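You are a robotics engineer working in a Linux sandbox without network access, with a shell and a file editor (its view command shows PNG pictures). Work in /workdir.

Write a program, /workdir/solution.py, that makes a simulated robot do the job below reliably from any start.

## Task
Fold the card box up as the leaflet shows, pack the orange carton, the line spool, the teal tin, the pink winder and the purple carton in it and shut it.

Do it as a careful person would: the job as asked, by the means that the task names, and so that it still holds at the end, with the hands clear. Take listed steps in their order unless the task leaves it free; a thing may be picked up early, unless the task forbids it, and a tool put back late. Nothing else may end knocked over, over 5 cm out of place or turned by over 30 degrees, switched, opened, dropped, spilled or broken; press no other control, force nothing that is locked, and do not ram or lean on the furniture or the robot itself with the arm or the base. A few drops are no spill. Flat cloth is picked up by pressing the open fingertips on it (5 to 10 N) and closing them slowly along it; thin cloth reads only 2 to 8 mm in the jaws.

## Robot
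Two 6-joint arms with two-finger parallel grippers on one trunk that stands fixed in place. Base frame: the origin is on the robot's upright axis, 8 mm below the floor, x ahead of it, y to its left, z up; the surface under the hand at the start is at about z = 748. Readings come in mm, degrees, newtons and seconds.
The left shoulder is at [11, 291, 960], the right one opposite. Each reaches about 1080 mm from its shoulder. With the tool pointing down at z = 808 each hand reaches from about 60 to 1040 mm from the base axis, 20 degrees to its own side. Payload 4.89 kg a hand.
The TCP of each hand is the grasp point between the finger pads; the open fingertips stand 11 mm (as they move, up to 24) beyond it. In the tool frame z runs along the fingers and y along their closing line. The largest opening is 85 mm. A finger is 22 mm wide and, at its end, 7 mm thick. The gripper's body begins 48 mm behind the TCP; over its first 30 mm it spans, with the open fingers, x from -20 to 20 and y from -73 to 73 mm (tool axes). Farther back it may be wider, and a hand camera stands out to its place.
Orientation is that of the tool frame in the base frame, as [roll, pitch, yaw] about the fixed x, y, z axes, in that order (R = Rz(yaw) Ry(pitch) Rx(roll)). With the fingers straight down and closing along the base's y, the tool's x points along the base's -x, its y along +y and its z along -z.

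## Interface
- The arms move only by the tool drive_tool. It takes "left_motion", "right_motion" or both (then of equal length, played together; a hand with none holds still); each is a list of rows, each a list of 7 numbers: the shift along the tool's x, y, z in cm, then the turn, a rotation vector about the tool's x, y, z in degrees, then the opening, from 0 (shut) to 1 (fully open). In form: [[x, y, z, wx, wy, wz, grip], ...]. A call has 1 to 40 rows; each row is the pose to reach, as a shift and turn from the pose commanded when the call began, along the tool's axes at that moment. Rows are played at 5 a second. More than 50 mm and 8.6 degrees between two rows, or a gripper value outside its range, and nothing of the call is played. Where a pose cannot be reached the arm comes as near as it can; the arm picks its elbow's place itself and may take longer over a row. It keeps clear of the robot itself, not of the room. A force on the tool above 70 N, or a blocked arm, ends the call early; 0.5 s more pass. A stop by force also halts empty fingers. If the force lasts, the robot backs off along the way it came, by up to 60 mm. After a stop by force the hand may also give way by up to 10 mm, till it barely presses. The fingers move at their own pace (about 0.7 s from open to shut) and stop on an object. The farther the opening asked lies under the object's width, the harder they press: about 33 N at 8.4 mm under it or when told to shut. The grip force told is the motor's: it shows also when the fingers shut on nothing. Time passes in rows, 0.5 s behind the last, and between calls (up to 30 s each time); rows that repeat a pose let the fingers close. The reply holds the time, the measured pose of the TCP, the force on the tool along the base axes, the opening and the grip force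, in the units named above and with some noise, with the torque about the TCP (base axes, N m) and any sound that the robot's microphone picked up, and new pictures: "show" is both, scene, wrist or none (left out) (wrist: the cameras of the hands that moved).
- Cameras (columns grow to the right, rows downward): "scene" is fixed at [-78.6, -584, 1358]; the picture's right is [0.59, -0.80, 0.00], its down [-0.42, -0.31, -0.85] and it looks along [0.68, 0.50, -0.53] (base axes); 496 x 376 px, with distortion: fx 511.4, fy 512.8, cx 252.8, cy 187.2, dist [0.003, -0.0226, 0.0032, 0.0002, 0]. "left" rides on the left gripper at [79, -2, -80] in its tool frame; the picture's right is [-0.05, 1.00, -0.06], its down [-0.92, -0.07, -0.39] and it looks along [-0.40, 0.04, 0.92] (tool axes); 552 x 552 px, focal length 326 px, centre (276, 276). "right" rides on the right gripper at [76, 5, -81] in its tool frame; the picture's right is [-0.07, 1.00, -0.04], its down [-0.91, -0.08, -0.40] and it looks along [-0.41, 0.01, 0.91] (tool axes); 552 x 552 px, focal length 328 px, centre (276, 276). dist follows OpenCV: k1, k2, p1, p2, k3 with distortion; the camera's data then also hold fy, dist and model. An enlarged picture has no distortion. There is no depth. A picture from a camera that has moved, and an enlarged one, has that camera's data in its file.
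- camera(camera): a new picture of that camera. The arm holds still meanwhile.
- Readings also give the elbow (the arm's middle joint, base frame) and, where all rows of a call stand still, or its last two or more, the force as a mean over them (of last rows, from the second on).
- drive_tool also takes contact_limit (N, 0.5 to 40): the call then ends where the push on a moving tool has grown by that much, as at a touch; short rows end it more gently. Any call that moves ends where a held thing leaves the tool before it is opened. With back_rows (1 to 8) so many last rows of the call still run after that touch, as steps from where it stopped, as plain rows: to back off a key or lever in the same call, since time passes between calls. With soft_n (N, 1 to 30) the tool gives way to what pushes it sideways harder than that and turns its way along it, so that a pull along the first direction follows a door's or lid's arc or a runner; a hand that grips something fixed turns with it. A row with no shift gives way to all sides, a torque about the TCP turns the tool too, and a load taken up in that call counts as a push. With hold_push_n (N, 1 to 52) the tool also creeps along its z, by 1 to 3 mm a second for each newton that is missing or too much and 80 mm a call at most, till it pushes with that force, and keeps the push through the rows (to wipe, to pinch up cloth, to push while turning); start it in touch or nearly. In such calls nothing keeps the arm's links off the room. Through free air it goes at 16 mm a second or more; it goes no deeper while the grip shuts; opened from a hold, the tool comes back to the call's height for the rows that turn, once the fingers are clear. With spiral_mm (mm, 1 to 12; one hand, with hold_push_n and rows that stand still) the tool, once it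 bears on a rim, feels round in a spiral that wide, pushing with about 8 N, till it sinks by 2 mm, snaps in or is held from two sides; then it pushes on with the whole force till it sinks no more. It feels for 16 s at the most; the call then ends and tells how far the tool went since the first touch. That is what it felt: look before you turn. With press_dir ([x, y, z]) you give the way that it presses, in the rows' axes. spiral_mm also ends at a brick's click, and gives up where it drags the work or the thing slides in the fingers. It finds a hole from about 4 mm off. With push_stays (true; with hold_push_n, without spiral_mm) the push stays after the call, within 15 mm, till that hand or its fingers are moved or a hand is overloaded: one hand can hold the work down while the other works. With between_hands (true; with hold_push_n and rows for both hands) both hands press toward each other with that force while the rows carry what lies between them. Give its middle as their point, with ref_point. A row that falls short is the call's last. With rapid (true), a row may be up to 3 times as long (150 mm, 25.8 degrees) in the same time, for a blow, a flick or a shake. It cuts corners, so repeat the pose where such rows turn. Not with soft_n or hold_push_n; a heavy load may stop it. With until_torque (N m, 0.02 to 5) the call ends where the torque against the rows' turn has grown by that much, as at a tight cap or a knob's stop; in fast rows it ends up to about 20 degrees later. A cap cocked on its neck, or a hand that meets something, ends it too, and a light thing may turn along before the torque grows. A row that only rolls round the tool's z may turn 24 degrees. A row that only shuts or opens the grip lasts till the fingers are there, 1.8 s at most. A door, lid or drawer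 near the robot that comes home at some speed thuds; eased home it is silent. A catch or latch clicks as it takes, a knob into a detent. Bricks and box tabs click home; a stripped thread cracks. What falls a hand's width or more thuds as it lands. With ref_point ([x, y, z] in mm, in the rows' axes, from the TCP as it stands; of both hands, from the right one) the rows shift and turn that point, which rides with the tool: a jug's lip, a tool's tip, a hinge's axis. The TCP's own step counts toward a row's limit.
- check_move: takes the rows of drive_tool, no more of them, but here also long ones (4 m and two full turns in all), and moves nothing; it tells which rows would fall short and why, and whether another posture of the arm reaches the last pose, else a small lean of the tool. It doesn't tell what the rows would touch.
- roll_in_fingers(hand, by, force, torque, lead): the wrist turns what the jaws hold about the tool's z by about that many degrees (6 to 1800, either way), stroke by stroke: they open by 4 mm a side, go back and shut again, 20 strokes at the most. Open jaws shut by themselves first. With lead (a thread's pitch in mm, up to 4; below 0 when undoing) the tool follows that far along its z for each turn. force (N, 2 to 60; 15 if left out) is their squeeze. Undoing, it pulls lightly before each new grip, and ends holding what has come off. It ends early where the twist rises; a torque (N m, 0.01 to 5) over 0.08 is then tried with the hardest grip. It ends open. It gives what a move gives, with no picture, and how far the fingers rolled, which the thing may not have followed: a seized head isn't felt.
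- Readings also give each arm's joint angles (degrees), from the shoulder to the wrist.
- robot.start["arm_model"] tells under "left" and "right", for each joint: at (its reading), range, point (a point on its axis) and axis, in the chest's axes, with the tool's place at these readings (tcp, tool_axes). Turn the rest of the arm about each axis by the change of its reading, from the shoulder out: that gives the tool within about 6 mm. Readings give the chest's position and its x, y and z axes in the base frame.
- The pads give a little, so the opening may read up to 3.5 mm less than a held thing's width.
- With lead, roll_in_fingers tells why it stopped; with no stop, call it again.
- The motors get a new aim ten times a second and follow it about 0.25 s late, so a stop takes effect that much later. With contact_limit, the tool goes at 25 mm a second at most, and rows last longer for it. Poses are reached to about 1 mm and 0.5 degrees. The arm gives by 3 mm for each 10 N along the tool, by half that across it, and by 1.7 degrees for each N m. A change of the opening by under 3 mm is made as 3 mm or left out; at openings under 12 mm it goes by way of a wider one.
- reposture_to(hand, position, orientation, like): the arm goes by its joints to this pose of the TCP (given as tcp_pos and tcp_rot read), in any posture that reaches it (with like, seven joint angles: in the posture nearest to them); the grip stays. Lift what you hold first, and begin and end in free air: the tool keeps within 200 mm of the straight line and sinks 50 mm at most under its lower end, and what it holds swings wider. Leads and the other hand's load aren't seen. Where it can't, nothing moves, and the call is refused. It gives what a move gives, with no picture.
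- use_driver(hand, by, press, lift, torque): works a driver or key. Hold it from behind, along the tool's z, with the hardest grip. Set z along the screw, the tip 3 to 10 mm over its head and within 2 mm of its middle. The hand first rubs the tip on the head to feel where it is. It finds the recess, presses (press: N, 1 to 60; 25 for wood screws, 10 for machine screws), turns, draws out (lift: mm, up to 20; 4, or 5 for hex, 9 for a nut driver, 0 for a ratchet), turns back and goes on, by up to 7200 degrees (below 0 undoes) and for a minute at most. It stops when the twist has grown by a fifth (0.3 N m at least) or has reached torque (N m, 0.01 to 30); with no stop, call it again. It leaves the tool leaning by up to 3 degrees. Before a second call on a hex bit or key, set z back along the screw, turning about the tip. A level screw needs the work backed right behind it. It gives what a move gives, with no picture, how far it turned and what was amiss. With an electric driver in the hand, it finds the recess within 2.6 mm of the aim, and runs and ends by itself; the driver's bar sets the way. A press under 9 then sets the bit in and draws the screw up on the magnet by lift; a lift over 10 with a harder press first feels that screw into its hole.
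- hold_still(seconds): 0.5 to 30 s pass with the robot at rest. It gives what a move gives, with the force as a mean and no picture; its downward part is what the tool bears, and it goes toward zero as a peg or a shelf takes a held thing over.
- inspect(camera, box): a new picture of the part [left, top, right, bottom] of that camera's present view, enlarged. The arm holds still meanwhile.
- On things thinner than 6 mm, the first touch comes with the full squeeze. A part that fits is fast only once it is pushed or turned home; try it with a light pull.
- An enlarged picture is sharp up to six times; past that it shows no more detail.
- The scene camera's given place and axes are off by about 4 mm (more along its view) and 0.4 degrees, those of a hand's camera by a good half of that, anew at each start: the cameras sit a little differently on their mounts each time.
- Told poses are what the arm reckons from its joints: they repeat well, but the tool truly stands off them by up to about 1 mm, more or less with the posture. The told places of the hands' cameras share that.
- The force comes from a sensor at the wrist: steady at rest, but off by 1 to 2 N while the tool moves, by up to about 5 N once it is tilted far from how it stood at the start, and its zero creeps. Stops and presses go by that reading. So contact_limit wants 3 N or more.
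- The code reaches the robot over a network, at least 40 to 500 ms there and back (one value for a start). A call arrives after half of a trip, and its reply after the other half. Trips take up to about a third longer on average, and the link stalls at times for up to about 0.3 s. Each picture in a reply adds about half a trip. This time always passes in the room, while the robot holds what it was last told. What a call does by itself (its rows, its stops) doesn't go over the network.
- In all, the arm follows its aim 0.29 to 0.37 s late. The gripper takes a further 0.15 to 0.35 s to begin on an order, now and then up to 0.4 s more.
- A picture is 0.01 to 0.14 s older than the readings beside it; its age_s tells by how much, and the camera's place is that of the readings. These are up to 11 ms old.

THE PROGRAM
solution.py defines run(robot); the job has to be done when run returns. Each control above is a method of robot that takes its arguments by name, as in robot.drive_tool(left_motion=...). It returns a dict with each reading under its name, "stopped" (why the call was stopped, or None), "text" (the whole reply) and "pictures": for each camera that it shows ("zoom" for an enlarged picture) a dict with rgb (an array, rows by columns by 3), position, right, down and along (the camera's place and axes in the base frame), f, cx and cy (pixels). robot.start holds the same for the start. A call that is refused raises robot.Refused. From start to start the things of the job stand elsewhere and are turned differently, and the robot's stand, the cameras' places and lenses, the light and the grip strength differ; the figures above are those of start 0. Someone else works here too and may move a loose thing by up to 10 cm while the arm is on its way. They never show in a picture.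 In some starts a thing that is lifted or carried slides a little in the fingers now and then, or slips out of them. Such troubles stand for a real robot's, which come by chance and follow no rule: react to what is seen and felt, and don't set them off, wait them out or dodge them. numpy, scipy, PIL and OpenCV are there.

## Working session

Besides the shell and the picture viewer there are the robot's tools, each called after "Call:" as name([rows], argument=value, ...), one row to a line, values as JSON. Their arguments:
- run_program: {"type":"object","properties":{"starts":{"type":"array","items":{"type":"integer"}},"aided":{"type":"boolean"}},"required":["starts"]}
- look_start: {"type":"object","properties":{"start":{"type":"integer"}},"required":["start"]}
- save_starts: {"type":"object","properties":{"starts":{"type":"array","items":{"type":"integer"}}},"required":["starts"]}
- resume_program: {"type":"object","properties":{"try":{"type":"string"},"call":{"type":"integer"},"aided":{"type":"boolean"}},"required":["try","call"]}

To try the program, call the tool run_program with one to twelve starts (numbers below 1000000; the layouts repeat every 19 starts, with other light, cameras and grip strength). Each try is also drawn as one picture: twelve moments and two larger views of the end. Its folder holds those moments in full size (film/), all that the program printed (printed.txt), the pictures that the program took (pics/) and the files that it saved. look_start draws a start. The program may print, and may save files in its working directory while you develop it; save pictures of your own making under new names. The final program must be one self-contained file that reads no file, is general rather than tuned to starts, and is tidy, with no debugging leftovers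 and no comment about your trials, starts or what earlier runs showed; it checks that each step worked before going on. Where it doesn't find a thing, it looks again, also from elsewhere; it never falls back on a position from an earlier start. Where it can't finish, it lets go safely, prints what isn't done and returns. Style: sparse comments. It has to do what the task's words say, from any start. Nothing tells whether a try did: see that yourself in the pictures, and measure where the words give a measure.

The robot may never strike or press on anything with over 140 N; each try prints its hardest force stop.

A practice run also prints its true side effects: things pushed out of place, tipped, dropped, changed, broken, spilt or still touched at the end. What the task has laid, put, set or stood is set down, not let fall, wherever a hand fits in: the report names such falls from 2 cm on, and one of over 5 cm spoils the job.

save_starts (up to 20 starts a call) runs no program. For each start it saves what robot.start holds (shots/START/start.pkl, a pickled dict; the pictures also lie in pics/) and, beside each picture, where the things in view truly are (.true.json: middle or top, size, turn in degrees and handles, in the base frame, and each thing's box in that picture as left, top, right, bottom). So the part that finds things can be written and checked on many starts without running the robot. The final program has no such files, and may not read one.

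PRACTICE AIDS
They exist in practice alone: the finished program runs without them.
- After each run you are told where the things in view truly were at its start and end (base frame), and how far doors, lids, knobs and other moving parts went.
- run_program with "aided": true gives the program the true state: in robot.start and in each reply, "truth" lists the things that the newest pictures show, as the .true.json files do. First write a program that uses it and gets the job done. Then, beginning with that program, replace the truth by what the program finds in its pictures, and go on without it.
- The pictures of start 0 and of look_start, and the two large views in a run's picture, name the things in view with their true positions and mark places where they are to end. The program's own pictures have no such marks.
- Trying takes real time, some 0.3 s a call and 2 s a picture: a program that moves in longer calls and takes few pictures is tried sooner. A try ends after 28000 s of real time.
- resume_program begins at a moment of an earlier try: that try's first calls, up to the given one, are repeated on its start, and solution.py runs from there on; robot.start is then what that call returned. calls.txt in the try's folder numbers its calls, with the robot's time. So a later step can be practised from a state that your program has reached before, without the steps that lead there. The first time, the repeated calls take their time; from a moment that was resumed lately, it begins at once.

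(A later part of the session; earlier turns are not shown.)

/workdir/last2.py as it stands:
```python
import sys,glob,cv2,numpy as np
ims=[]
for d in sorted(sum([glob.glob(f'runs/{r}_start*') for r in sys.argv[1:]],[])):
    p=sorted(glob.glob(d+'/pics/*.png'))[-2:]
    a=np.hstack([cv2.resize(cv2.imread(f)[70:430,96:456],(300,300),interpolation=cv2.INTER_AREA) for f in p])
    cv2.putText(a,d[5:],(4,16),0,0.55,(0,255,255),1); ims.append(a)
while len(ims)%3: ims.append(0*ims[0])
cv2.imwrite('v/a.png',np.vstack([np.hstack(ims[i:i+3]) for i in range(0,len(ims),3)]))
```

View /workdir/v/a.png

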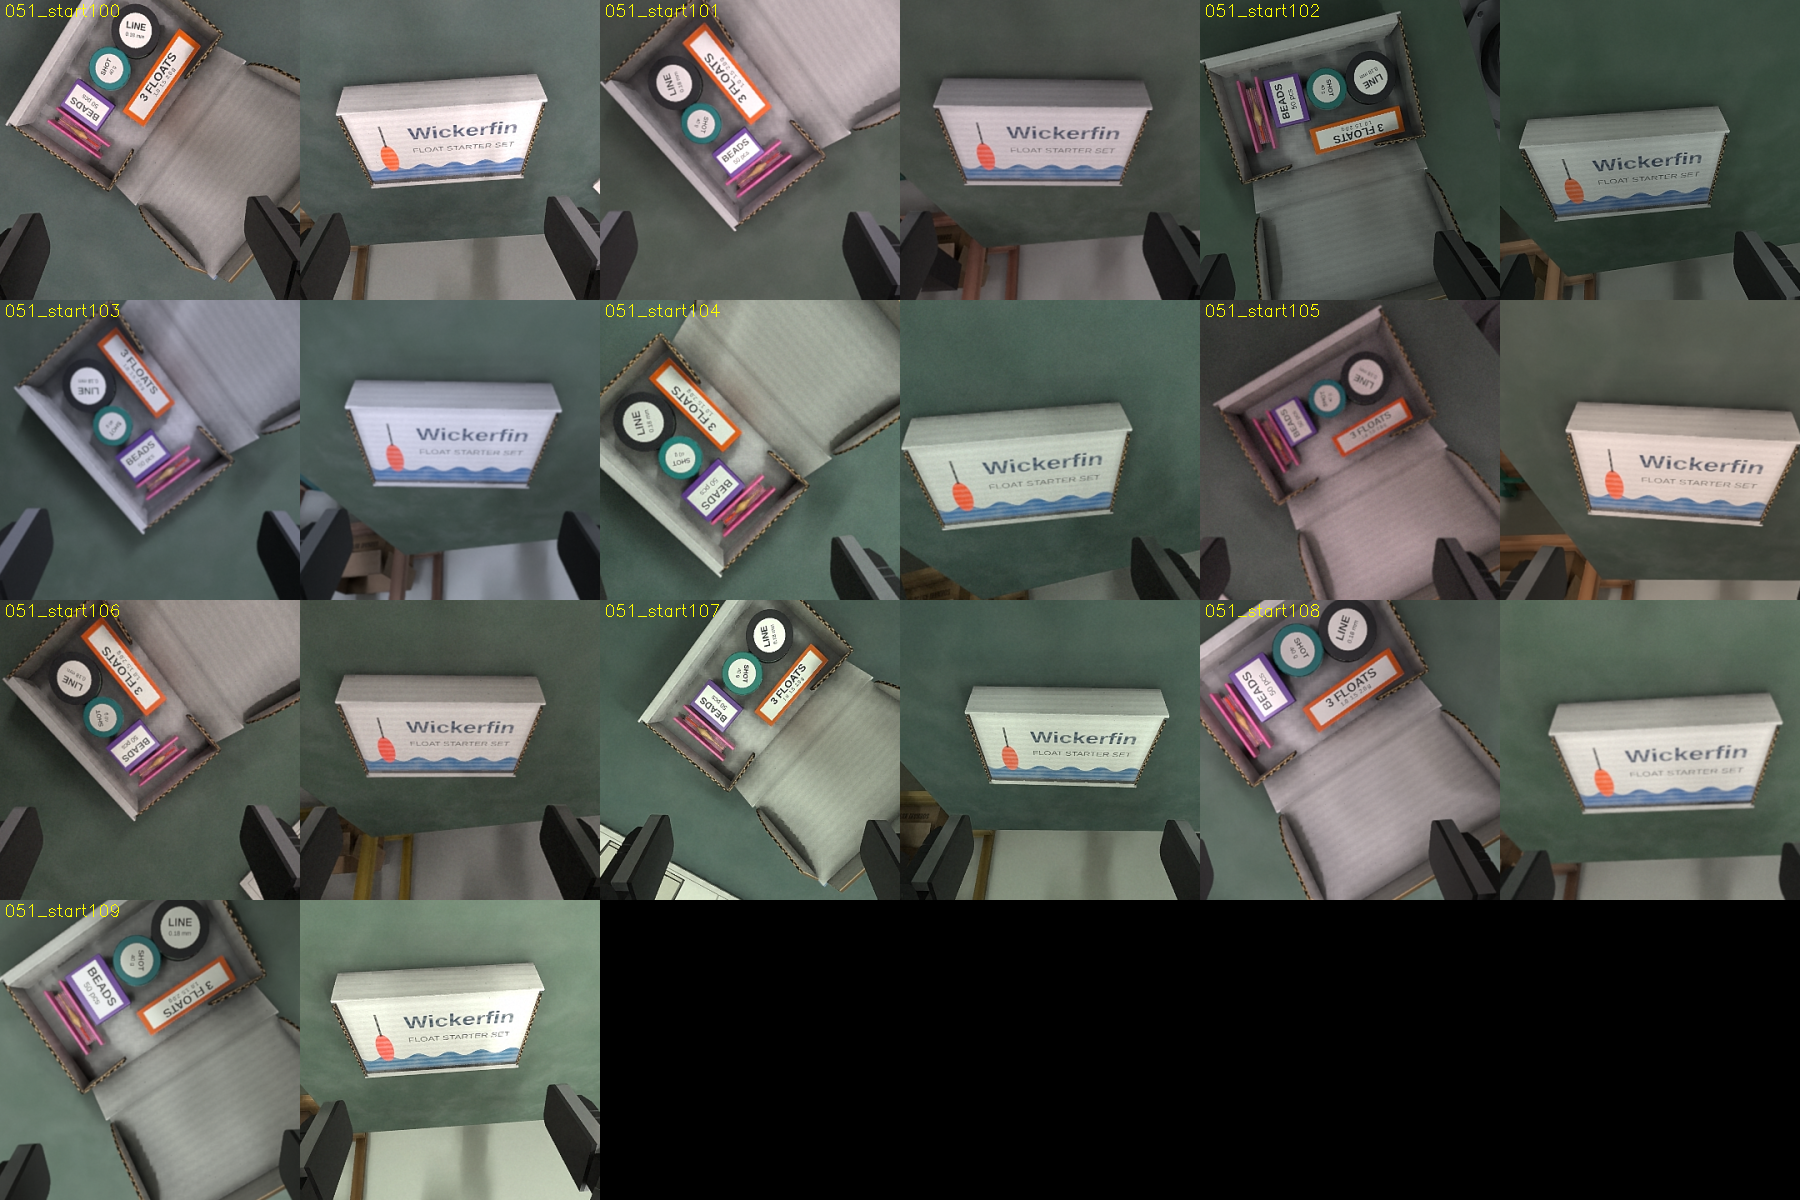

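Call:
run_program(starts=[110,111,112,113,114,115,116,117,118,4021,77310,512345])

```text
start 110: the program ran to its end; ended at 901 s after 320 calls; force stops 0; side effects: none; picture: runs/052_start110/film.png
truly, at the start (base frame, mm): card box middle [575.0, -139.0, 744.0], turned -135.0 degrees; orange carton middle [600.0, 117.0, 752.0], turned 9.0 degrees; card box inside top [576.0, -141.0, 745.0], turned -135.0 degrees; line spool middle [705.0, 77.0, 752.0], turned -73.0 degrees; teal tin middle [548.0, -323.0, 753.0], turned 87.0 degrees; pink winder middle [667.0, -469.0, 752.0], turned -88.0 degrees; purple carton middle [671.0, -398.0, 752.0], turned 59.0 degrees; card box right back ear middle [551.0, -272.0, 744.0], turned to 0.0 degrees (shut 90.0, open 0.0); card box right lid wing middle [611.0, -320.0, 744.0], turned to 0.0 degrees (shut 90.0, open 0.0); card box right side middle [496.0, -217.0, 744.0], turned to 0.0 degrees (shut 90.0, open 0.0); card box left front ear middle [597.0, -5.0, 744.0], turned to 0.0 degrees (shut 90.0, open 0.0); card box right front ear middle [440.0, -161.0, 744.0], turned to 0.0 degrees (shut 90.0, open 0.0); card box inner wall middle [488.0, -52.0, 744.0], turned to 0.0 degrees (shut 90.0, open 0.0); card box wall top middle [504.0, -68.0, 744.0], turned to -0.0 degrees (shut 90.0, open 0.0); card box front wall middle [519.0, -84.0, 744.0], turned to -0.0 degrees (shut 90.0, open 0.0); card box left side middle [653.0, -62.0, 744.0], turned to 0.0 degrees (shut 90.0, open 0.0)
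truly, at the end (base frame, mm): card box wall top middle [611.0, -307.0, 782.0], turned to 88.9 degrees (shut 90.0, open 0.0); card box front wall middle [611.0, -310.0, 763.0], turned to 89.2 degrees (shut 90.0, open 0.0); card box inner wall middle [612.0, -303.0, 764.0], turned to 90.0 degrees (shut 90.0, open 0.0); card box lid flap middle [613.0, -299.0, 764.0], turned to 84.6 degrees (shut 90.0, open 0.0); card box lid middle [623.0, -245.0, 781.0], turned to 94.7 degrees (shut 90.0, open 0.0); card box right side middle [711.0, -268.0, 763.0], turned to 92.0 degrees (shut 90.0, open 0.0); card box left side middle [531.0, -236.0, 763.0], turned to 89.9 degrees (shut 90.0, open 0.0); card box back wall middle [632.0, -193.0, 763.0], turned to 86.8 degrees (shut 90.0, open 0.0); primer tin middle [986.0, -530.0, 769.0], turned -44.0 degrees
truly, parts that move: card box right back ear turns from 90 (shut) to 0 (open) degrees: 0 at the start, -67.5 to 166.7 on the way, 89.4 at the end; card box right lid wing turns from 90 (shut) to 0 (open) degrees: 0 at the start, 0 to 162.3 on the way, 92.2 at the end; card box right side turns from 90 (shut) to 0 (open) degrees: 0 at the start, 0 to 157 on the way, 92 at the end; card box left front ear turns from 90 (shut) to 0 (open) degrees: 0 at the start, -68.7 to 169.5 on the way, 89.5 at the end; card box right front ear turns from 90 (shut) to 0 (open) degrees: 0 at the start, -67.6 to 168.5 on the way, 89.5 at the end; card box inner wall turns from 90 (shut) to 0 (open) degrees: 0 at the start, 0 to 105.5 on the way, 90 at the end; card box wall top turns from 90 (shut) to 0 (open) degrees: -0 at the start, -0 to 97.1 on the way, 88.9 at the end; card box front wall turns from 90 (shut) to 0 (open) degrees: -0 at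 the start, -0 to 91.7 on the way, 89.2 at the end
The box is folded, packed and shut.

start 111: the program ran to its end; ended at 917 s after 328 calls; force stops 0; side effects: none; picture: runs/052_start111/film.png
truly, at the start (base frame, mm): card box middle [488.0, 165.0, 744.0], turned -65.0 degrees; orange carton middle [523.0, -35.0, 752.0], turned 150.0 degrees; card box inside top [490.0, 166.0, 745.0], turned -65.0 degrees; line spool middle [606.0, -132.0, 752.0], turned 161.0 degrees; teal tin middle [734.0, 26.0, 753.0], turned -103.0 degrees; pink winder middle [427.0, 352.0, 752.0], turned 133.0 degrees; purple carton middle [464.0, 446.0, 752.0], turned -77.0 degrees; card box left lid wing middle [584.0, 322.0, 744.0], turned to 0.0 degrees (shut 90.0, open 0.0); card box left back ear middle [511.0, 298.0, 744.0], turned to 0.0 degrees (shut 90.0, open 0.0); card box right side middle [536.0, 65.0, 744.0], turned to 0.0 degrees (shut 90.0, open 0.0); card box right front ear middle [464.0, 31.0, 744.0], turned to 0.0 degrees (shut 90.0, open 0.0); card box right back ear middle [605.0, 98.0, 744.0], turned to 0.0 degrees (shut 90.0, open 0.0); card box left side middle [441.0, 265.0, 744.0], turned to 0.0 degrees (shut 90.0, open 0.0); card box lid flap middle [687.0, 259.0, 744.0], turned to 0.0 degrees (shut 90.0, open 0.0); card box lid middle [625.0, 230.0, 744.0], turned to -0.0 degrees (shut 90.0, open 0.0); card box back wall middle [559.0, 198.0, 744.0], turned to -0.0 degrees (shut 90.0, open 0.0)
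truly, at the end (base frame, mm): card box middle [564.0, 101.0, 744.0], turned -10.0 degrees; card box inside top [564.0, 103.0, 745.0], turned -10.0 degrees; card box wall top middle [554.0, 46.0, 782.0], turned to 87.3 degrees (shut 90.0, open 0.0); card box front wall middle [553.0, 43.0, 763.0], turned to 89.2 degrees (shut 90.0, open 0.0); card box inner wall middle [555.0, 50.0, 763.0], turned to 91.6 degrees (shut 90.0, open 0.0); card box lid flap middle [555.0, 54.0, 767.0], turned to 85.7 degrees (shut 90.0, open 0.0); card box lid middle [565.0, 108.0, 782.0], turned to 93.5 degrees (shut 90.0, open 0.0); card box right lid wing middle [650.0, 90.0, 768.0], turned to 93.5 degrees (shut 90.0, open 0.0); card box right side middle [653.0, 85.0, 763.0], turned to 91.9 degrees (shut 90.0, open 0.0); card box left lid wing middle [480.0, 122.0, 768.0], turned to 91.5 degrees (shut 90.0, open 0.0); card box left side middle [474.0, 118.0, 763.0], turned to 90.2 degrees (shut 90.0, open 0.0); card box back wall middle [575.0, 160.0, 763.0], turned to 86.7 degrees (shut 90.0, open 0.0); card box leaflet middle [910.0, 270.0, 875.0], turned -87.0 degrees
truly, parts that move: card box left lid wing turns from 90 (shut) to 0 (open) degrees: 0 at the start, 0 to 160.6 on the way, 91.5 at the end; card box left back ear turns from 90 (shut) to 0 (open) degrees: 0 at the start, -70.4 to 168.6 on the way, 89.3 at the end; card box right side turns from 90 (shut) to 0 (open) degrees: 0 at the start, 0 to 156.8 on the way, 91.9 at the end; card box right front ear turns from 90 (shut) to 0 (open) degrees: 0 at the start, -67 to 168.3 on the way, 89.5 at the end; card box right back ear turns from 90 (shut) to 0 (open) degrees: 0 at the start, -67 to 167.5 on the way, 89.4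 at the end; card box left side turns from 90 (shut) to 0 (open) degrees: 0 at the start, 0 to 157.9 on the way, 90.2 at the end; card box lid flap turns from 90 (shut) to 0 (open) degrees: 0 at the start, 0 to 127.5 on the way, 85.7 at the end; card box lid turns from 90 (shut) to 0 (open) degrees: -0 at the start, -0.1 to 93.5 on the way, 93.5 at the end
The box is folded, packed and shut.

start 112: the program ran to its end; ended at 1094 s after 373 calls; force stops 0; side effects: none; picture: runs/052_start112/film.png
truly, at the start (base frame, mm): card box middle [567.0, 210.0, 749.0], turned -114.0 degrees; orange carton middle [447.0, 422.0, 758.0], turned -70.0 degrees; card box inside top [568.0, 209.0, 751.0], turned -114.0 degrees; line spool middle [652.0, -66.0, 756.0], turned 136.0 degrees; teal tin middle [731.0, -46.0, 757.0], turned -56.0 degrees; pink winder middle [698.0, 383.0, 758.0], turned 177.0 degrees; purple carton middle [579.0, -12.0, 758.0], turned -146.0 degrees; card box left front ear middle [539.0, 343.0, 749.0], turned to 0.0 degrees (shut 90.0, open 0.0); card box left side middle [611.0, 311.0, 749.0], turned to 0.0 degrees (shut 90.0, open 0.0); card box left back ear middle [682.0, 279.0, 749.0], turned to 0.0 degrees (shut 90.0, open 0.0); card box right back ear middle [593.0, 78.0, 749.0], turned to 0.0 degrees (shut 90.0, open 0.0); card box right lid wing middle [666.0, 55.0, 749.0], turned to 0.0 degrees (shut 90.0, open 0.0); card box front wall middle [495.0, 241.0, 749.0], turned to -0.0 degrees (shut 90.0, open 0.0); card box wall top middle [475.0, 250.0, 749.0], turned to -0.0 degrees (shut 90.0, open 0.0); card box left lid wing middle [748.0, 240.0, 749.0], turned to 0.0 degrees (shut 90.0, open 0.0);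 card box inner wall middle [455.0, 259.0, 749.0], turned to 0.0 degrees (shut 90.0, open 0.0)
truly, at the end (base frame, mm): card box middle [606.0, 110.0, 749.0], turned -10.0 degrees; card box inside top [607.0, 112.0, 751.0], turned -10.0 degrees; card box wall top middle [596.0, 55.0, 788.0], turned to 86.7 degrees (shut 90.0, open 0.0); card box front wall middle [596.0, 52.0, 768.0], turned to 89.2 degrees (shut 90.0, open 0.0); card box inner wall middle [597.0, 59.0, 769.0], turned to 92.2 degrees (shut 90.0, open 0.0); card box lid flap middle [598.0, 63.0, 771.0], turned to 85.1 degrees (shut 90.0, open 0.0); card box lid middle [607.0, 117.0, 786.0], turned to 94.2 degrees (shut 90.0, open 0.0); card box right lid wing middle [692.0, 100.0, 773.0], turned to 93.0 degrees (shut 90.0, open 0.0); card box right side middle [696.0, 94.0, 768.0], turned to 91.9 degrees (shut 90.0, open 0.0); card box left lid wing middle [522.0, 130.0, 773.0], turned to 91.1 degrees (shut 90.0, open 0.0); card box left side middle [516.0, 126.0, 768.0], turned to 89.8 degrees (shut 90.0, open 0.0); card box back wall middle [617.0, 169.0, 768.0], turned to 86.8 degrees (shut 90.0, open 0.0); card box leaflet middle [916.0, 277.0, 880.0], turned -79.0 degrees
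truly, parts that move: card box left front ear turns from 90 (shut) to 0 (open) degrees: 0 at the start, -72.8 to 168.3 on the way, 89.5 at the end; card box left side turns from 90 (shut) to 0 (open) degrees: 0 at the start, 0 to 158.6 on the way, 89.8 at the end; card box left back ear turns from 90 (shut) to 0 (open) degrees: 0 at the start, -72.8 to 168.3 on the way, 90 at the end; card box right back ear turns from 90 (shut) to 0 (open) degrees: 0 at the start, -65.9 to 167.7 on the way, 90.5 at the end; card box right lid wing turns from 90 (shut) to 0 (open) degrees: 0 at the start, 0 to 162.7 on the way, 93 at the end; card box front wall turns from 90 (shut) to 0 (open) degrees: -0 at the start, -0 to 91.7 on the way, 89.2 at the end; card box wall top turns from 90 (shut) to 0 (open) degrees: -0 at the start, -0 to 97.1 on the way, 86.7 at the end; card box left lid wing turns from 90 (shut) to 0 (open) degrees: 0 at the start, 0 to 159 on the way, 91.1 at the end
The box is folded, packed and shut.

start 113: the program ran to its end; ended at 1004 s after 330 calls; force stops 0; side effects: none; picture: runs/052_start113/film.png
truly, at the start (base frame, mm): card box middle [464.0, 71.0, 749.0], turned -56.0 degrees; orange carton middle [582.0, 341.0, 757.0], turned 105.0 degrees; card box inside top [466.0, 72.0, 750.0], turned -56.0 degrees; line spool middle [386.0, 289.0, 756.0], turned -75.0 degrees; teal tin middle [744.0, -21.0, 758.0], turned -106.0 degrees; pink winder middle [571.0, -120.0, 756.0], turned 106.0 degrees; purple carton middle [630.0, -164.0, 757.0], turned 86.0 degrees; card box right front ear middle [460.0, -65.0, 749.0], turned to 0.0 degrees (shut 90.0, open 0.0); card box right side middle [526.0, -21.0, 749.0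], turned to 0.0 degrees (shut 90.0, open 0.0); card box left lid wing middle [535.0, 241.0, 749.0], turned to 0.0 degrees (shut 90.0, open 0.0); card box lid flap middle [647.0, 194.0, 749.0], turned to 0.0 degrees (shut 90.0, open 0.0); card box right back ear middle [590.0, 23.0, 749.0], turned to 0.0 degrees (shut 90.0, open 0.0); card box lid middle [590.0, 156.0, 749.0], turned to -0.0 degrees (shut 90.0, open 0.0); card box left back ear middle [467.0, 206.0, 749.0], turned to 0.0 degrees (shut 90.0, open 0.0); card box front wall middle [399.0, 27.0, 749.0], turned to -0.0 degrees (shut 90.0, open 0.0); card box wall top middle [381.0, 15.0, 749.0], turned to -0.0 degrees (shut 90.0, open 0.0)
truly, at the end (base frame, mm): card box middle [540.0, 19.0, 749.0], turned -10.0 degrees; card box inside top [540.0, 21.0, 750.0], turned -10.0 degrees; card box wall top middle [530.0, -36.0, 787.0], turned to 88.0 degrees (shut 90.0, open 0.0); card box front wall middle [529.0, -39.0, 768.0], turned to 89.2 degrees (shut 90.0, open 0.0); card box inner wall middle [531.0, -32.0, 769.0], turned to 90.9 degrees (shut 90.0, open 0.0); card box lid flap middle [532.0, -28.0, 769.0], turned to 84.5 degrees (shut 90.0, open 0.0); card box lid middle [541.0, 26.0, 785.0], turned to 94.8 degrees (shut 90.0, open 0.0); card box right side middle [629.0, 3.0, 768.0], turned to 92.0 degrees (shut 90.0, open 0.0); card box right lid wing middle [626.0, 9.0, 772.0], turned to 93.6 degrees (shut 90.0, open 0.0); card box left lid wing middle [456.0, 40.0, 772.0], turned to 91.6 degrees (shut 90.0, open 0.0); card box left side middle [450.0, 36.0, 768.0], turned to 89.9 degrees (shut 90.0, open 0.0); card box back wall middle [551.0, 79.0, 768.0], turned to 86.8 degrees (shut 90.0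, open 0.0); card box leaflet middle [922.0, 218.0, 880.0], turned -82.0 degrees
truly, parts that move: card box right front ear turns from 90 (shut) to 0 (open) degrees: 0 at the start, -70.5 to 167.9 on the way, 89.5 at the end; card box right side turns from 90 (shut) to 0 (open) degrees: 0 at the start, 0 to 157.9 on the way, 92 at the end; card box left lid wing turns from 90 (shut) to 0 (open) degrees: 0 at the start, 0 to 160.3 on the way, 91.6 at the end; card box lid flap turns from 90 (shut) to 0 (open) degrees: 0 at the start, 0 to 127.8 on the way, 84.5 at the end; card box right back ear turns from 90 (shut) to 0 (open) degrees: 0 at the start, -70.5 to 168.9 on the way, 89.4 at the end; card box lid turns from 90 (shut) to 0 (open) degrees: -0 at the start, -0 to 94.8 on the way, 94.8 at the end; card box left back ear turns from 90 (shut) to 0 (open) degrees: 0 at the start, -71.6 to 167.4 on the way, 89.2 at the end; card box front wall turns from 90 (shut) to 0 (open) degrees: -0 at the start, -0.1 to 91.9 on the way, 89.2 at the end
The box is folded, packed and shut.

start 114: the program ran to its end; ended at 1018 s after 362 calls; force stops 0; side effects: none; picture: runs/052_start114/film.png
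truly, at the start (base frame, mm): card box middle [528.0, -104.0, 749.0], turned -115.0 degrees; orange carton middle [741.0, 33.0, 758.0], turned -52.0 degrees; card box inside top [529.0, -104.0, 751.0], turned -115.0 degrees; line spool middle [491.0, -358.0, 756.0], turned 98.0 degrees; teal tin middle [441.0, -260.0, 758.0], turned -56.0 degrees; pink winder middle [697.0, -350.0, 757.0], turned 174.0 degrees; purple carton middle [472.0, 95.0, 757.0], turned 112.0 degrees; card box left back ear middle [644.0, -35.0, 749.0], turned to 0.0 degrees (shut 90.0, open 0.0); card box left side middle [574.0, -3.0, 749.0], turned to 0.0 degrees (shut 90.0, open 0.0); card box left lid wing middle [709.0, -76.0, 749.0], turned to 0.0 degrees (shut 90.0, open 0.0); card box left front ear middle [501.0, 30.0, 749.0], turned to 0.0 degrees (shut 90.0, open 0.0); card box back wall middle [599.0, -136.0, 749.0], turned to -0.0 degrees (shut 90.0, open 0.0); card box lid middle [665.0, -166.0, 749.0], turned to -0.0 degrees (shut 90.0, open 0.0); card box front wall middle [456.0, -71.0, 749.0], turned to -0.0 degrees (shut 90.0, open 0.0); card box wall top middle [436.0, -62.0, 749.0], turned to -0.0 degrees (shut 90.0, open 0.0); card box lid flap middle [728.0, -195.0, 749.0], turned to 0.0 degrees (shut 90.0, open 0.0)
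truly, at the end (base frame, mm): card box middle [581.0, -198.0, 749.0], turned -10.0 degrees; card box wall top middle [572.0, -253.0, 787.0], turned to 88.9 degrees (shut 90.0, open 0.0); card box front wall middle [571.0, -256.0, 768.0], turned to 89.2 degrees (shut 90.0, open 0.0); card box inner wall middle [572.0, -249.0, 769.0], turned to 90.0 degrees (shut 90.0, open 0.0); card box lid flap middle [573.0, -245.0, 770.0], turned to 85.0 degrees (shut 90.0, open 0.0); card box lid middle [583.0, -191.0, 786.0], turned to 94.3 degrees (shut 90.0, open 0.0); card box right lid wing middle [667.0, -208.0, 772.0], turned to 94.1 degrees (shut 90.0, open 0.0); card box right side middle [671.0, -214.0, 768.0], turned to 91.9 degrees (shut 90.0, open 0.0); card box left side middle [491.0, -182.0, 768.0], turned to 89.9 degrees (shut 90.0, open 0.0); card box back wall middle [592.0, -139.0, 768.0], turned to 86.8 degrees (shut 90.0, open 0.0); primer tin middle [940.0, -443.0, 772.0], turned -94.0 degrees
truly, parts that move: card box left back ear turns from 90 (shut) to 0 (open) degrees: 0 at the start, -71.7 to 166.5 on the way, 89.2 at the end; card box left side turns from 90 (shut) to 0 (open) degrees: 0 at the start, 0 to 158.3 on the way, 89.9 at the end; card box left lid wing turns from 90 (shut) to 0 (open) degrees: 0 at the start, 0 to 165.3 on the way, 93.9 at the end; card box left front ear turns from 90 (shut) to 0 (open) degrees: 0 at the start, -71.7 to 167.5 on the way, 89.5 at the end; card box back wall turns from 90 (shut) to 0 (open) degrees: -0 at the start, -0.2 to 91.6 on the way, 86.8 at the end; card box lid turns from 90 (shut) to 0 (open) degrees: -0 at the start, -0.1 to 94.3 on the way, 94.3 at the end; card box front wall turns from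 90 (shut) to 0 (open) degrees: -0 at the start, -0 to 91.8 on the way, 89.2 at the end; card box wall top turns from 90 (shut) to 0 (open) degrees: -0 at the start, -0 to 97.3 on the way, 88.9 at the end
The box is folded, packed and shut.

start 115: the program ran to its end; ended at 975 s after 378 calls; force stops 1, the hardest at 70 N; side effects: none; picture: runs/052_start115/film.png
truly, at the start (base frame, mm): card box middle [563.0, -187.0, 741.0], turned 33.0 degrees; orange carton middle [700.0, -18.0, 750.0], turned -94.0 degrees; card box inside top [562.0, -185.0, 743.0], turned 33.0 degrees; line spool middle [608.0, -395.0, 749.0], turned 8.0 degrees; teal tin middle [408.0, -288.0, 751.0], turned 144.0 degrees; pink winder middle [470.0, -460.0, 750.0], turned -171.0 degrees; purple carton middle [590.0, 71.0, 750.0], turned 111.0 degrees; card box left front ear middle [514.0, -314.0, 741.0], turned to 0.0 degrees (shut 90.0, open 0.0); card box right lid wing middle [563.0, -3.0, 741.0], turned to 0.0 degrees (shut 90.0, open 0.0); card box inner wall middle [630.0, -289.0, 741.0], turned to 0.0 degrees (shut 90.0, open 0.0); card box lid flap middle [442.0, -3.0, 741.0], turned to 0.0 degrees (shut 90.0, open 0.0); card box wall top middle [618.0, -271.0, 741.0], turned to -0.0 degrees (shut 90.0, open 0.0); card box right back ear middle [613.0, -61.0, 741.0], turned to 0.0 degrees (shut 90.0, open 0.0); card box lid middle [480.0, -60.0, 741.0], turned to -0.0 degrees (shut 90.0, open 0.0); card box left side middle [471.0, -248.0, 741.0], turned to 0.0 degrees (shut 90.0, open 0.0); card box front wall middle [606.0, -252.0, 741.0], turned to -0.0 degrees (shut 90.0, open 0.0)
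truly, at the end (base frame, mm): card box middle [566.0, -228.0, 741.0], turned -10.0 degrees; card box wall top middle [556.0, -283.0, 780.0], turned to 90.4 degrees (shut 90.0, open 0.0); card box front wall middle [556.0, -286.0, 761.0], turned to 89.2 degrees (shut 90.0, open 0.0); card box inner wall middle [557.0, -279.0, 761.0], turned to 88.5 degrees (shut 90.0, open 0.0); card box lid flap middle [558.0, -275.0, 763.0], turned to 85.1 degrees (shut 90.0, open 0.0); card box lid middle [568.0, -221.0, 779.0], turned to 94.1 degrees (shut 90.0, open 0.0); card box right side middle [656.0, -244.0, 761.0], turned to 91.9 degrees (shut 90.0, open 0.0); card box left lid wing middle [482.0, -207.0, 765.0], turned to 91.7 degrees (shut 90.0, open 0.0); card box left side middle [476.0, -211.0, 761.0], turned to 90.1 degrees (shut 90.0, open 0.0); card box back wall middle [577.0, -169.0, 761.0], turned to 86.7 degrees (shut 90.0, open 0.0); primer tin middle [877.0, -557.0, 765.0], turned -28.0 degrees; card box leaflet middle [916.0, -268.0, 873.0], turned -106.0 degrees
truly, parts that move: card box left front ear turns from 90 (shut) to 0 (open) degrees: 0 at the start, -69.2 to 168 on the way, 89.5 at the end; card box right lid wing turns from 90 (shut) to 0 (open) degrees: 0 at the start, 0 to 162.2 on the way, 91.7 at the end; card box inner wall turns from 90 (shut) to 0 (open) degrees: 0 at the start, 0 to 98.9 on the way, 88.5 at the end; card box lid flap turns from 90 (shut) to 0 (open) degrees: 0 at the start, 0 to 127.1 on the way, 85.1 at the end; card box wall top turns from 90 (shut) to 0 (open) degrees: -0 at the start, -0 to 97.2 on the way, 90.4 at the end; card box right back ear turns from 90 (shut) to 0 (open) degrees: 0 at the start, -70.7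 to 167.8 on the way, 89.4 at the end; card box lid turns from 90 (shut) to 0 (open) degrees: -0 at the start, -0 to 94.1 on the way, 94.1 at the end; card box left side turns from 90 (shut) to 0 (open) degrees: 0 at the start, 0 to 157.5 on the way, 90.1 at the end
The box is folded, packed and shut.

start 116: the program ran to its end; ended at 884 s after 334 calls; force stops 0; side effects: none; picture: runs/052_start116/film.png
truly, at the start (base frame, mm): card box middle [559.0, 77.0, 745.0], turned -70.0 degrees; orange carton middle [646.0, 365.0, 754.0], turned -136.0 degrees; card box inside top [560.0, 77.0, 747.0], turned -70.0 degrees; line spool middle [520.0, 253.0, 753.0], turned -148.0 degrees; teal tin middle [509.0, -148.0, 755.0], turned -113.0 degrees; pink winder middle [464.0, -233.0, 753.0], turned 131.0 degrees; purple carton middle [622.0, -258.0, 754.0], turned 36.0 degrees; card box left side middle [521.0, 181.0, 745.0], turned to 0.0 degrees (shut 90.0, open 0.0); card box left back ear middle [594.0, 207.0, 745.0], turned to 0.0 degrees (shut 90.0, open 0.0); card box left front ear middle [447.0, 154.0, 745.0], turned to 0.0 degrees (shut 90.0, open 0.0); card box left lid wing middle [669.0, 223.0, 745.0], turned to 0.0 degrees (shut 90.0, open 0.0); card box back wall middle [632.0, 103.0, 745.0], turned to -0.0 degrees (shut 90.0, open 0.0); card box front wall middle [485.0, 50.0, 745.0], turned to -0.0 degrees (shut 90.0, open 0.0); card box wall top middle [464.0, 42.0, 745.0], turned to -0.0 degrees (shut 90.0, open 0.0); card box inner wall middle [443.0, 35.0, 745.0], turned to 0.0 degrees (shut 90.0, open 0.0); card box lid middle [701.0, 128.0, 745.0], turned to -0.0 degrees (shut 90.0, open 0.0)
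truly, at the end (base frame, mm): card box wall top middle [596.0, -36.0, 784.0], turned to 87.0 degrees (shut 90.0, open 0.0); card box front wall middle [595.0, -39.0, 764.0], turned to 89.2 degrees (shut 90.0, open 0.0); card box inner wall middle [597.0, -32.0, 765.0], turned to 91.9 degrees (shut 90.0, open 0.0); card box lid flap middle [597.0, -27.0, 767.0], turned to 85.3 degrees (shut 90.0, open 0.0); card box lid middle [607.0, 27.0, 783.0], turned to 93.9 degrees (shut 90.0, open 0.0); card box right side middle [695.0, 4.0, 764.0], turned to 92.0 degrees (shut 90.0, open 0.0); card box left side middle [515.0, 35.0, 764.0], turned to 90.2 degrees (shut 90.0, open 0.0); card box back wall middle [616.0, 79.0, 764.0], turned to 86.7 degrees (shut 90.0, open 0.0); card box leaflet middle [934.0, 74.0, 876.0], turned -102.0 degrees
truly, parts that move: card box left side turns from 90 (shut) to 0 (open) degrees: 0 at the start, 0 to 157.9 on the way, 90.2 at the end; card box left back ear turns from 90 (shut) to 0 (open) degrees: 0 at the start, -70.5 to 166.9 on the way, 89.3 at the end; card box left front ear turns from 90 (shut) to 0 (open) degrees: 0 at the start, -70.5 to 167.5 on the way, 89.5 at the end; card box left lid wing turns from 90 (shut) to 0 (open) degrees: 0 at the start, 0 to 162.6 on the way, 92 at the end; card box back wall turns from 90 (shut) to 0 (open) degrees: -0 at the start, -0.4 to 91.5 on the way, 86.7 at the end; card box front wall turns from 90 (shut) to 0 (open) degrees: -0 at the start, -0 to 91.8 on the way, 89.2 at the end; card box wall top turns from 90 (shut) to 0 (open) degrees: -0 at the start, -0 to 96 on the way, 87 at the end; card box inner wall turns from 90 (shut) to 0 (open) degrees: 0 at the start, 0 to 106.1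 on the way, 91.9 at the end
The box is folded, packed and shut.

start 117: the program ran to its end; ended at 940 s after 344 calls; force stops 0; side effects: none; picture: runs/052_start117/film.png
truly, at the start (base frame, mm): card box middle [577.0, -115.0, 742.0], turned -3.0 degrees; orange carton middle [764.0, 285.0, 752.0], turned 30.0 degrees; card box inside top [577.0, -113.0, 744.0], turned -3.0 degrees; line spool middle [430.0, 151.0, 750.0], turned 115.0 degrees; teal tin middle [782.0, -93.0, 751.0], turned 168.0 degrees; pink winder middle [626.0, -313.0, 750.0], turned -75.0 degrees; purple carton middle [769.0, -201.0, 751.0], turned -73.0 degrees; card box lid flap middle [587.0, 105.0, 742.0], turned to 0.0 degrees (shut 90.0, open 0.0); card box lid middle [584.0, 36.0, 742.0], turned to -0.0 degrees (shut 90.0, open 0.0); card box left lid wing middle [483.0, 43.0, 742.0], turned to 0.0 degrees (shut 90.0, open 0.0); card box back wall middle [581.0, -37.0, 742.0], turned to -0.0 degrees (shut 90.0, open 0.0); card box right lid wing middle [685.0, 34.0, 742.0], turned to 0.0 degrees (shut 90.0, open 0.0); card box left back ear middle [470.0, -32.0, 742.0], turned to 0.0 degrees (shut 90.0, open 0.0); card box inner wall middle [571.0, -237.0, 742.0], turned to 0.0 degrees (shut 90.0, open 0.0); card box wall top middle [572.0, -215.0, 742.0], turned to -0.0 degrees (shut 90.0, open 0.0); card box left front ear middle [463.0, -189.0, 742.0], turned to 0.0 degrees (shut 90.0, open 0.0)
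truly, at the end (base frame, mm): card box middle [613.0, -146.0, 742.0], turned -10.0 degrees; card box inside top [613.0, -145.0, 744.0], turned -10.0 degrees; card box wall top middle [603.0, -202.0, 781.0], turned to 88.7 degrees (shut 90.0, open 0.0); card box front wall middle [602.0, -205.0, 762.0], turned to 89.2 degrees (shut 90.0, open 0.0); card box inner wall middle [604.0, -198.0, 762.0], turned to 90.3 degrees (shut 90.0, open 0.0); card box lid flap middle [604.0, -193.0, 764.0], turned to 85.0 degrees (shut 90.0, open 0.0); card box lid middle [614.0, -140.0, 779.0], turned to 94.2 degrees (shut 90.0, open 0.0); card box right lid wing middle [698.0, -157.0, 766.0], turned to 98.0 degrees (shut 90.0, open 0.0); card box right side middle [702.0, -163.0, 762.0], turned to 91.9 degrees (shut 90.0, open 0.0); card box left lid wing middle [529.0, -126.0, 766.0], turned to 91.5 degrees (shut 90.0, open 0.0); card box left side middle [523.0, -130.0, 762.0], turned to 89.5 degrees (shut 90.0, open 0.0); card box back wall middle [624.0, -87.0, 762.0], turned to 86.8 degrees (shut 90.0, open 0.0)
truly, parts that move: card box lid flap turns from 90 (shut) to 0 (open) degrees: 0 at the start, 0 to 127.7 on the way, 85 at the end; card box lid turns from 90 (shut) to 0 (open) degrees: -0 at the start, -0.1 to 94.2 on the way, 94.2 at the end; card box left lid wing turns from 90 (shut) to 0 (open) degrees: 0 at the start, 0 to 161.3 on the way, 91.5 at the end; card box back wall turns from 90 (shut) to 0 (open) degrees: -0 at the start, -0.2 to 91.7 on the way, 86.8 at the end; card box right lid wing turns from 90 (shut) to 0 (open) degrees: 0 at the start, 0 to 166.7 on the way, 98 at the end; card box left back ear turns from 90 (shut) to 0 (open) degrees: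 0 at the start, -64.1 to 168.2 on the way, 89.3 at the end; card box inner wall turns from 90 (shut) to 0 (open) degrees: 0 at the start, 0 to 106.2 on the way, 90.3 at the end; card box wall top turns from 90 (shut) to 0 (open) degrees: -0 at the start, -0 to 97 on the way, 88.7 at the end
The box is folded, packed and shut.

start 118: the program ran to its end; ended at 930 s after 345 calls; force stops 0; side effects: none; picture: runs/052_start118/film.png
truly, at the start (base frame, mm): card box middle [663.0, -20.0, 748.0], turned -116.0 degrees; orange carton middle [604.0, 192.0, 757.0], turned 63.0 degrees; card box inside top [665.0, -20.0, 749.0], turned -116.0 degrees; line spool middle [732.0, -255.0, 755.0], turned -48.0 degrees; teal tin middle [531.0, -221.0, 756.0], turned -140.0 degrees; pink winder middle [621.0, -259.0, 757.0], turned 174.0 degrees; purple carton middle [792.0, 198.0, 756.0], turned 42.0 degrees; card box left front ear middle [640.0, 114.0, 748.0], turned to 0.0 degrees (shut 90.0, open 0.0); card box inner wall middle [553.0, 34.0, 748.0], turned to 0.0 degrees (shut 90.0, open 0.0); card box wall top middle [573.0, 24.0, 748.0], turned to -0.0 degrees (shut 90.0, open 0.0); card box front wall middle [593.0, 15.0, 748.0], turned to -0.0 degrees (shut 90.0, open 0.0); card box left side middle [712.0, 80.0, 748.0], turned to 0.0 degrees (shut 90.0, open 0.0); card box right back ear middle [685.0, -153.0, 748.0], turned to 0.0 degrees (shut 90.0, open 0.0); card box right front ear middle [544.0, -84.0, 748.0], turned to 0.0 degrees (shut 90.0, open 0.0); card box right lid wing middle [758.0, -177.0, 748.0], turned to 0.0 degrees (shut 90.0, open 0.0); card box right side middle [615.0, -119.0, 748.0], turned to 0.0 degrees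 (shut 90.0, open 0.0)
truly, at the end (base frame, mm): card box middle [676.0, -119.0, 748.0], turned -11.0 degrees; card box inside top [677.0, -118.0, 749.0], turned -11.0 degrees; card box wall top middle [666.0, -175.0, 786.0], turned to 88.1 degrees (shut 90.0, open 0.0); card box front wall middle [666.0, -178.0, 767.0], turned to 89.2 degrees (shut 90.0, open 0.0); card box inner wall middle [667.0, -171.0, 768.0], turned to 90.8 degrees (shut 90.0, open 0.0); card box lid flap middle [668.0, -166.0, 770.0], turned to 85.5 degrees (shut 90.0, open 0.0); card box lid middle [678.0, -112.0, 785.0], turned to 93.7 degrees (shut 90.0, open 0.0); card box right side middle [766.0, -136.0, 767.0], turned to 92.0 degrees (shut 90.0, open 0.0); card box left lid wing middle [592.0, -99.0, 772.0], turned to 92.0 degrees (shut 90.0, open 0.0); card box left side middle [587.0, -103.0, 767.0], turned to 90.1 degrees (shut 90.0, open 0.0); card box back wall middle [687.0, -60.0, 767.0], turned to 86.7 degrees (shut 90.0, open 0.0); primer tin middle [1041.0, -365.0, 771.0], turned -106.0 degrees
truly, parts that move: card box left front ear turns from 90 (shut) to 0 (open) degrees: 0 at the start, -69.4 to 169.8 on the way, 89.5 at the end; card box inner wall turns from 90 (shut) to 0 (open) degrees: 0 at the start, 0 to 106.5 on the way, 90.8 at the end; card box wall top turns from 90 (shut) to 0 (open) degrees: -0 at the start, -0 to 97.2 on the way, 88.1 at the end; card box front wall turns from 90 (shut) to 0 (open) degrees: -0 at the start, -0 to 91.6 on the way, 89.2 at the end; card box left side turns from 90 (shut) to 0 (open) degrees: 0 at the start, 0 to 157.5 on the way, 90.1 at the end; card box right back ear turns from 90 (shut) to 0 (open) degrees: 0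 at the start, -70.9 to 168.9 on the way, 89.4 at the end; card box right front ear turns from 90 (shut) to 0 (open) degrees: 0 at the start, -70.9 to 170.5 on the way, 89.5 at the end; card box right lid wing turns from 90 (shut) to 0 (open) degrees: 0 at the start, 0 to 165.9 on the way, 93.8 at the end
The box is folded, packed and shut.

start 4021: the program ran to its end; ended at 903 s after 320 calls; force stops 0; side effects: none; picture: runs/052_start4021/film.png
truly, at the start (base frame, mm): card box middle [646.0, -14.0, 737.0], turned -104.0 degrees; orange carton middle [595.0, -209.0, 745.0], turned 6.0 degrees; card box inside top [648.0, -14.0, 738.0], turned -104.0 degrees; line spool middle [775.0, -285.0, 745.0], turned 166.0 degrees; teal tin middle [714.0, -270.0, 745.0], turned -18.0 degrees; pink winder middle [609.0, 208.0, 745.0], turned 96.0 degrees; purple carton middle [737.0, 234.0, 745.0], turned -102.0 degrees; card box left side middle [673.0, 94.0, 737.0], turned to 0.0 degrees (shut 90.0, open 0.0); card box left front ear middle [596.0, 112.0, 737.0], turned to 0.0 degrees (shut 90.0, open 0.0); card box right back ear middle [695.0, -140.0, 737.0], turned to 0.0 degrees (shut 90.0, open 0.0); card box left back ear middle [748.0, 75.0, 737.0], turned to 0.0 degrees (shut 90.0, open 0.0); card box right lid wing middle [771.0, -149.0, 737.0], turned to 0.0 degrees (shut 90.0, open 0.0); card box right side middle [620.0, -121.0, 737.0], turned to 0.0 degrees (shut 90.0, open 0.0); card box left lid wing middle [820.0, 47.0, 737.0], turned to 0.0 degrees (shut 90.0, open 0.0); card box right front ear middle [543.0, -102.0, 737.0], turned to 0.0 degrees (shut 90.0, open 0.0); card box front wall middle [570.0, 5.0, 737.0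], turned to -0.0 degrees (shut 90.0, open 0.0)
truly, at the end (base frame, mm): card box middle [666.0, -104.0, 737.0], turned -10.0 degrees; card box inside top [666.0, -102.0, 738.0], turned -10.0 degrees; card box wall top middle [656.0, -159.0, 775.0], turned to 88.4 degrees (shut 90.0, open 0.0); card box front wall middle [655.0, -162.0, 756.0], turned to 89.2 degrees (shut 90.0, open 0.0); card box inner wall middle [657.0, -155.0, 756.0], turned to 90.6 degrees (shut 90.0, open 0.0); card box lid flap middle [657.0, -151.0, 759.0], turned to 85.4 degrees (shut 90.0, open 0.0); card box lid middle [667.0, -97.0, 774.0], turned to 93.8 degrees (shut 90.0, open 0.0); card box right lid wing middle [752.0, -115.0, 760.0], turned to 92.6 degrees (shut 90.0, open 0.0); card box right side middle [755.0, -120.0, 756.0], turned to 92.0 degrees (shut 90.0, open 0.0); card box left lid wing middle [582.0, -84.0, 760.0], turned to 92.4 degrees (shut 90.0, open 0.0); card box left side middle [576.0, -88.0, 756.0], turned to 89.9 degrees (shut 90.0, open 0.0); card box back wall middle [677.0, -45.0, 756.0], turned to 86.7 degrees (shut 90.0, open 0.0); primer tin middle [1014.0, -383.0, 763.0], turned -110.0 degrees; card box leaflet middle [995.0, -5.0, 868.0], turned -90.0 degrees
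truly, parts that move: card box left side turns from 90 (shut) to 0 (open) degrees: 0 at the start, 0 to 157.3 on the way, 89.9 at the end; card box left front ear turns from 90 (shut) to 0 (open) degrees: 0 at the start, -68.7 to 168.6 on the way, 89.5 at the end; card box right back ear turns from 90 (shut) to 0 (open) degrees: 0 at the start, -70 to 168.5 on the way, 89.4 at the end; card box left back ear turns from 90 (shut) to 0 (open) degrees: 0 at the start, -68.6 to 168.9 on the way, 89.2 at the end; card box right lid wing turns from 90 (shut) to 0 (open) degrees: 0 at the start, 0 to 162.6 on the way, 92.6 at the end; card box right side turns from 90 (shut) to 0 (open) degrees: 0 at the start, 0 to 157.8 on the way, 92 at the end; card box left lid wing turns from 90 (shut) to 0 (open) degrees: 0 at the start, 0 to 162.5 on the way, 92.4 at the end; card box right front ear turns from 90 (shut) to 0 (open) degrees: 0 at the start, -70.1 to 168.5 on the way, 89.5 at the end
The box is folded, packed and shut.

start 77310: the program ran to its end; ended at 1021 s after 346 calls; force stops 0; side effects: none; picture: runs/052_start77310/film.png
truly, at the start (base frame, mm): card box middle [464.0, 71.0, 749.0], turned -56.0 degrees; orange carton middle [582.0, 341.0, 757.0], turned 105.0 degrees; card box inside top [466.0, 72.0, 750.0], turned -56.0 degrees; line spool middle [386.0, 289.0, 756.0], turned -75.0 degrees; teal tin middle [744.0, -21.0, 758.0], turned -106.0 degrees; pink winder middle [571.0, -120.0, 756.0], turned 106.0 degrees; purple carton middle [630.0, -164.0, 757.0], turned 86.0 degrees; card box left lid wing middle [535.0, 241.0, 749.0], turned to 0.0 degrees (shut 90.0, open 0.0); card box right side middle [526.0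, -21.0, 749.0], turned to 0.0 degrees (shut 90.0, open 0.0); card box right back ear middle [590.0, 23.0, 749.0], turned to 0.0 degrees (shut 90.0, open 0.0); card box lid flap middle [647.0, 194.0, 749.0], turned to 0.0 degrees (shut 90.0, open 0.0); card box right front ear middle [460.0, -65.0, 749.0], turned to 0.0 degrees (shut 90.0, open 0.0); card box lid middle [590.0, 156.0, 749.0], turned to -0.0 degrees (shut 90.0, open 0.0); card box right lid wing middle [648.0, 73.0, 749.0], turned to 0.0 degrees (shut 90.0, open 0.0); card box left back ear middle [467.0, 206.0, 749.0], turned to 0.0 degrees (shut 90.0, open 0.0); card box back wall middle [529.0, 115.0, 749.0], turned to -0.0 degrees (shut 90.0, open 0.0)
truly, at the end (base frame, mm): card box middle [541.0, 14.0, 749.0], turned -10.0 degrees; card box wall top middle [531.0, -42.0, 787.0], turned to 88.0 degrees (shut 90.0, open 0.0); card box front wall middle [530.0, -45.0, 768.0], turned to 89.2 degrees (shut 90.0, open 0.0); card box inner wall middle [532.0, -38.0, 769.0], turned to 90.9 degrees (shut 90.0, open 0.0); card box lid flap middle [532.0, -33.0, 771.0], turned to 85.2 degrees (shut 90.0, open 0.0); card box lid middle [542.0, 21.0, 786.0], turned to 94.0 degrees (shut 90.0, open 0.0); card box right side middle [630.0, -2.0, 768.0], turned to 92.0 degrees (shut 90.0, open 0.0); card box left side middle [451.0, 30.0, 768.0], turned to 90.3 degrees (shut 90.0, open 0.0); card box back wall middle [551.0, 73.0, 768.0], turned to 86.7 degrees (shut 90.0, open 0.0); card box leaflet middle [922.0, 218.0, 880.0], turned -82.0 degrees
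truly, parts that move: card box left lid wing turns from 90 (shut) to 0 (open) degrees: 0 at the start, 0 to 161.4 on the way, 92.1 at the end; card box right side turns from 90 (shut) to 0 (open) degrees: 0 at the start, 0 to 158.5 on the way, 92 at the end; card box right back ear turns from 90 (shut) to 0 (open) degrees: 0 at the start, -72.4 to 168.6 on the way, 89.4 at the end; card box lid flap turns from 90 (shut) to 0 (open) degrees: 0 at the start, 0 to 127.5 on the way, 85.2 at the end; card box right front ear turns from 90 (shut) to 0 (open) degrees: 0 at the start, -72.4 to 168.6 on the way, 89.5 at the end; card box lid turns from 90 (shut) to 0 (open) degrees: -0 at the start, -0.2 to 94 on the way, 94 at the end; card box right lid wing turns from 90 (shut) to 0 (open) degrees: 0 at the start, 0 to 163.3 on the way, 93.4 at the end; card box left back ear turns from 90 (shut) to 0 (open) degrees: 0 at the start, -71 to 169.9 on the way, 89.3 at the end
The box is folded, packed and shut.

start 512345: the program ran to its end; ended at 954 s after 348 calls; force stops 0; side effects: none; picture: runs/052_start512345/film.png
truly, at the start (base frame, mm): card box middle [675.0, 30.0, 743.0], turned -151.0 degrees; orange carton middle [786.0, 167.0, 752.0], turned 104.0 degrees; card box inside top [676.0, 29.0, 745.0], turned -151.0 degrees; line spool middle [755.0, -281.0, 751.0], turned -111.0 degrees; teal tin middle [626.0, -282.0, 752.0], turned -177.0 degrees; pink winder middle [880.0, -314.0, 751.0], turned -137.0 degrees; purple carton middle [558.0, 210.0, 751.0], turned 170.0 degrees; card box right lid wing middle [662.0, -153.0, 743.0], turned to 0.0 degrees (shut 90.0, open 0.0); card box right back ear middle [617.0, -91.0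, 743.0], turned to 0.0 degrees (shut 90.0, open 0.0); card box left front ear middle [733.0, 153.0, 743.0], turned to 0.0 degrees (shut 90.0, open 0.0); card box inner wall middle [615.0, 137.0, 743.0], turned to 0.0 degrees (shut 90.0, open 0.0); card box wall top middle [626.0, 118.0, 743.0], turned to -0.0 degrees (shut 90.0, open 0.0); card box front wall middle [637.0, 98.0, 743.0], turned to -0.0 degrees (shut 90.0, open 0.0); card box right side middle [579.0, -24.0, 743.0], turned to 0.0 degrees (shut 90.0, open 0.0); card box left side middle [772.0, 84.0, 743.0], turned to 0.0 degrees (shut 90.0, open 0.0); card box lid flap middle [783.0, -162.0, 743.0], turned to 0.0 degrees (shut 90.0, open 0.0)
truly, at the end (base frame, mm): card box middle [659.0, -132.0, 743.0], turned -10.0 degrees; card box wall top middle [649.0, -187.0, 782.0], turned to 88.3 degrees (shut 90.0, open 0.0); card box front wall middle [648.0, -191.0, 763.0], turned to 89.2 degrees (shut 90.0, open 0.0); card box inner wall middle [649.0, -184.0, 763.0], turned to 90.6 degrees (shut 90.0, open 0.0); card box lid flap middle [650.0, -179.0, 766.0], turned to 85.4 degrees (shut 90.0, open 0.0); card box lid middle [660.0, -125.0, 781.0], turned to 93.9 degrees (shut 90.0, open 0.0); card box right side middle [748.0, -148.0, 763.0], turned to 92.0 degrees (shut 90.0, open 0.0); card box left lid wing middle [574.0, -112.0, 767.0], turned to 92.0 degrees (shut 90.0, open 0.0); card box left side middle [568.0, -116.0, 763.0], turned to 89.9 degrees (shut 90.0, open 0.0); card box back wall middle [669.0, -73.0, 763.0], turned to 86.7 degrees (shut 90.0, open 0.0); card box leaflet middle [978.0, 45.0, 875.0], turned -86.0 degrees
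truly, parts that move: card box right lid wing turns from 90 (shut) to 0 (open) degrees: 0 at the start, 0 to 164.8 on the way, 93.5 at the end; card box right back ear turns from 90 (shut) to 0 (open) degrees: 0 at the start, -67 to 167.5 on the way, 89.4 at the end; card box left front ear turns from 90 (shut) to 0 (open) degrees: 0 at the start, -70.5 to 168.4 on the way, 89.5 at the end; card box inner wall turns from 90 (shut) to 0 (open) degrees: 0 at the start, 0 to 104.6 on the way, 90.6 at the end; card box wall top turns from 90 (shut) to 0 (open) degrees: -0 at the start, -0 to 97.4 on the way, 88.3 at the end; card box front wall turns from 90 (shut) to 0 (open) degrees: -0 at the start, -0 to 91.5 on the way, 89.2 at the end; card box right side turns from 90 (shut) to 0 (open) degrees: 0 at the start, 0 to 156.8 on the way, 92 at the end; card box left side turns from 90 (shut) to 0 (open) degrees: 0 at the start, 0 to 157.9 on the way, 89.9 at the end
The box is folded, packed and shut.
```

```bash
cd /workdir && python3 last2.py 052; grep -v "drive_tool$" runs/052_start115/calls.txt | head -20
```

```text
69 172.7 s hold_still
90 234.2 s hold_still
210 564.9 s hold_still
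227 614.3 s hold_still
```

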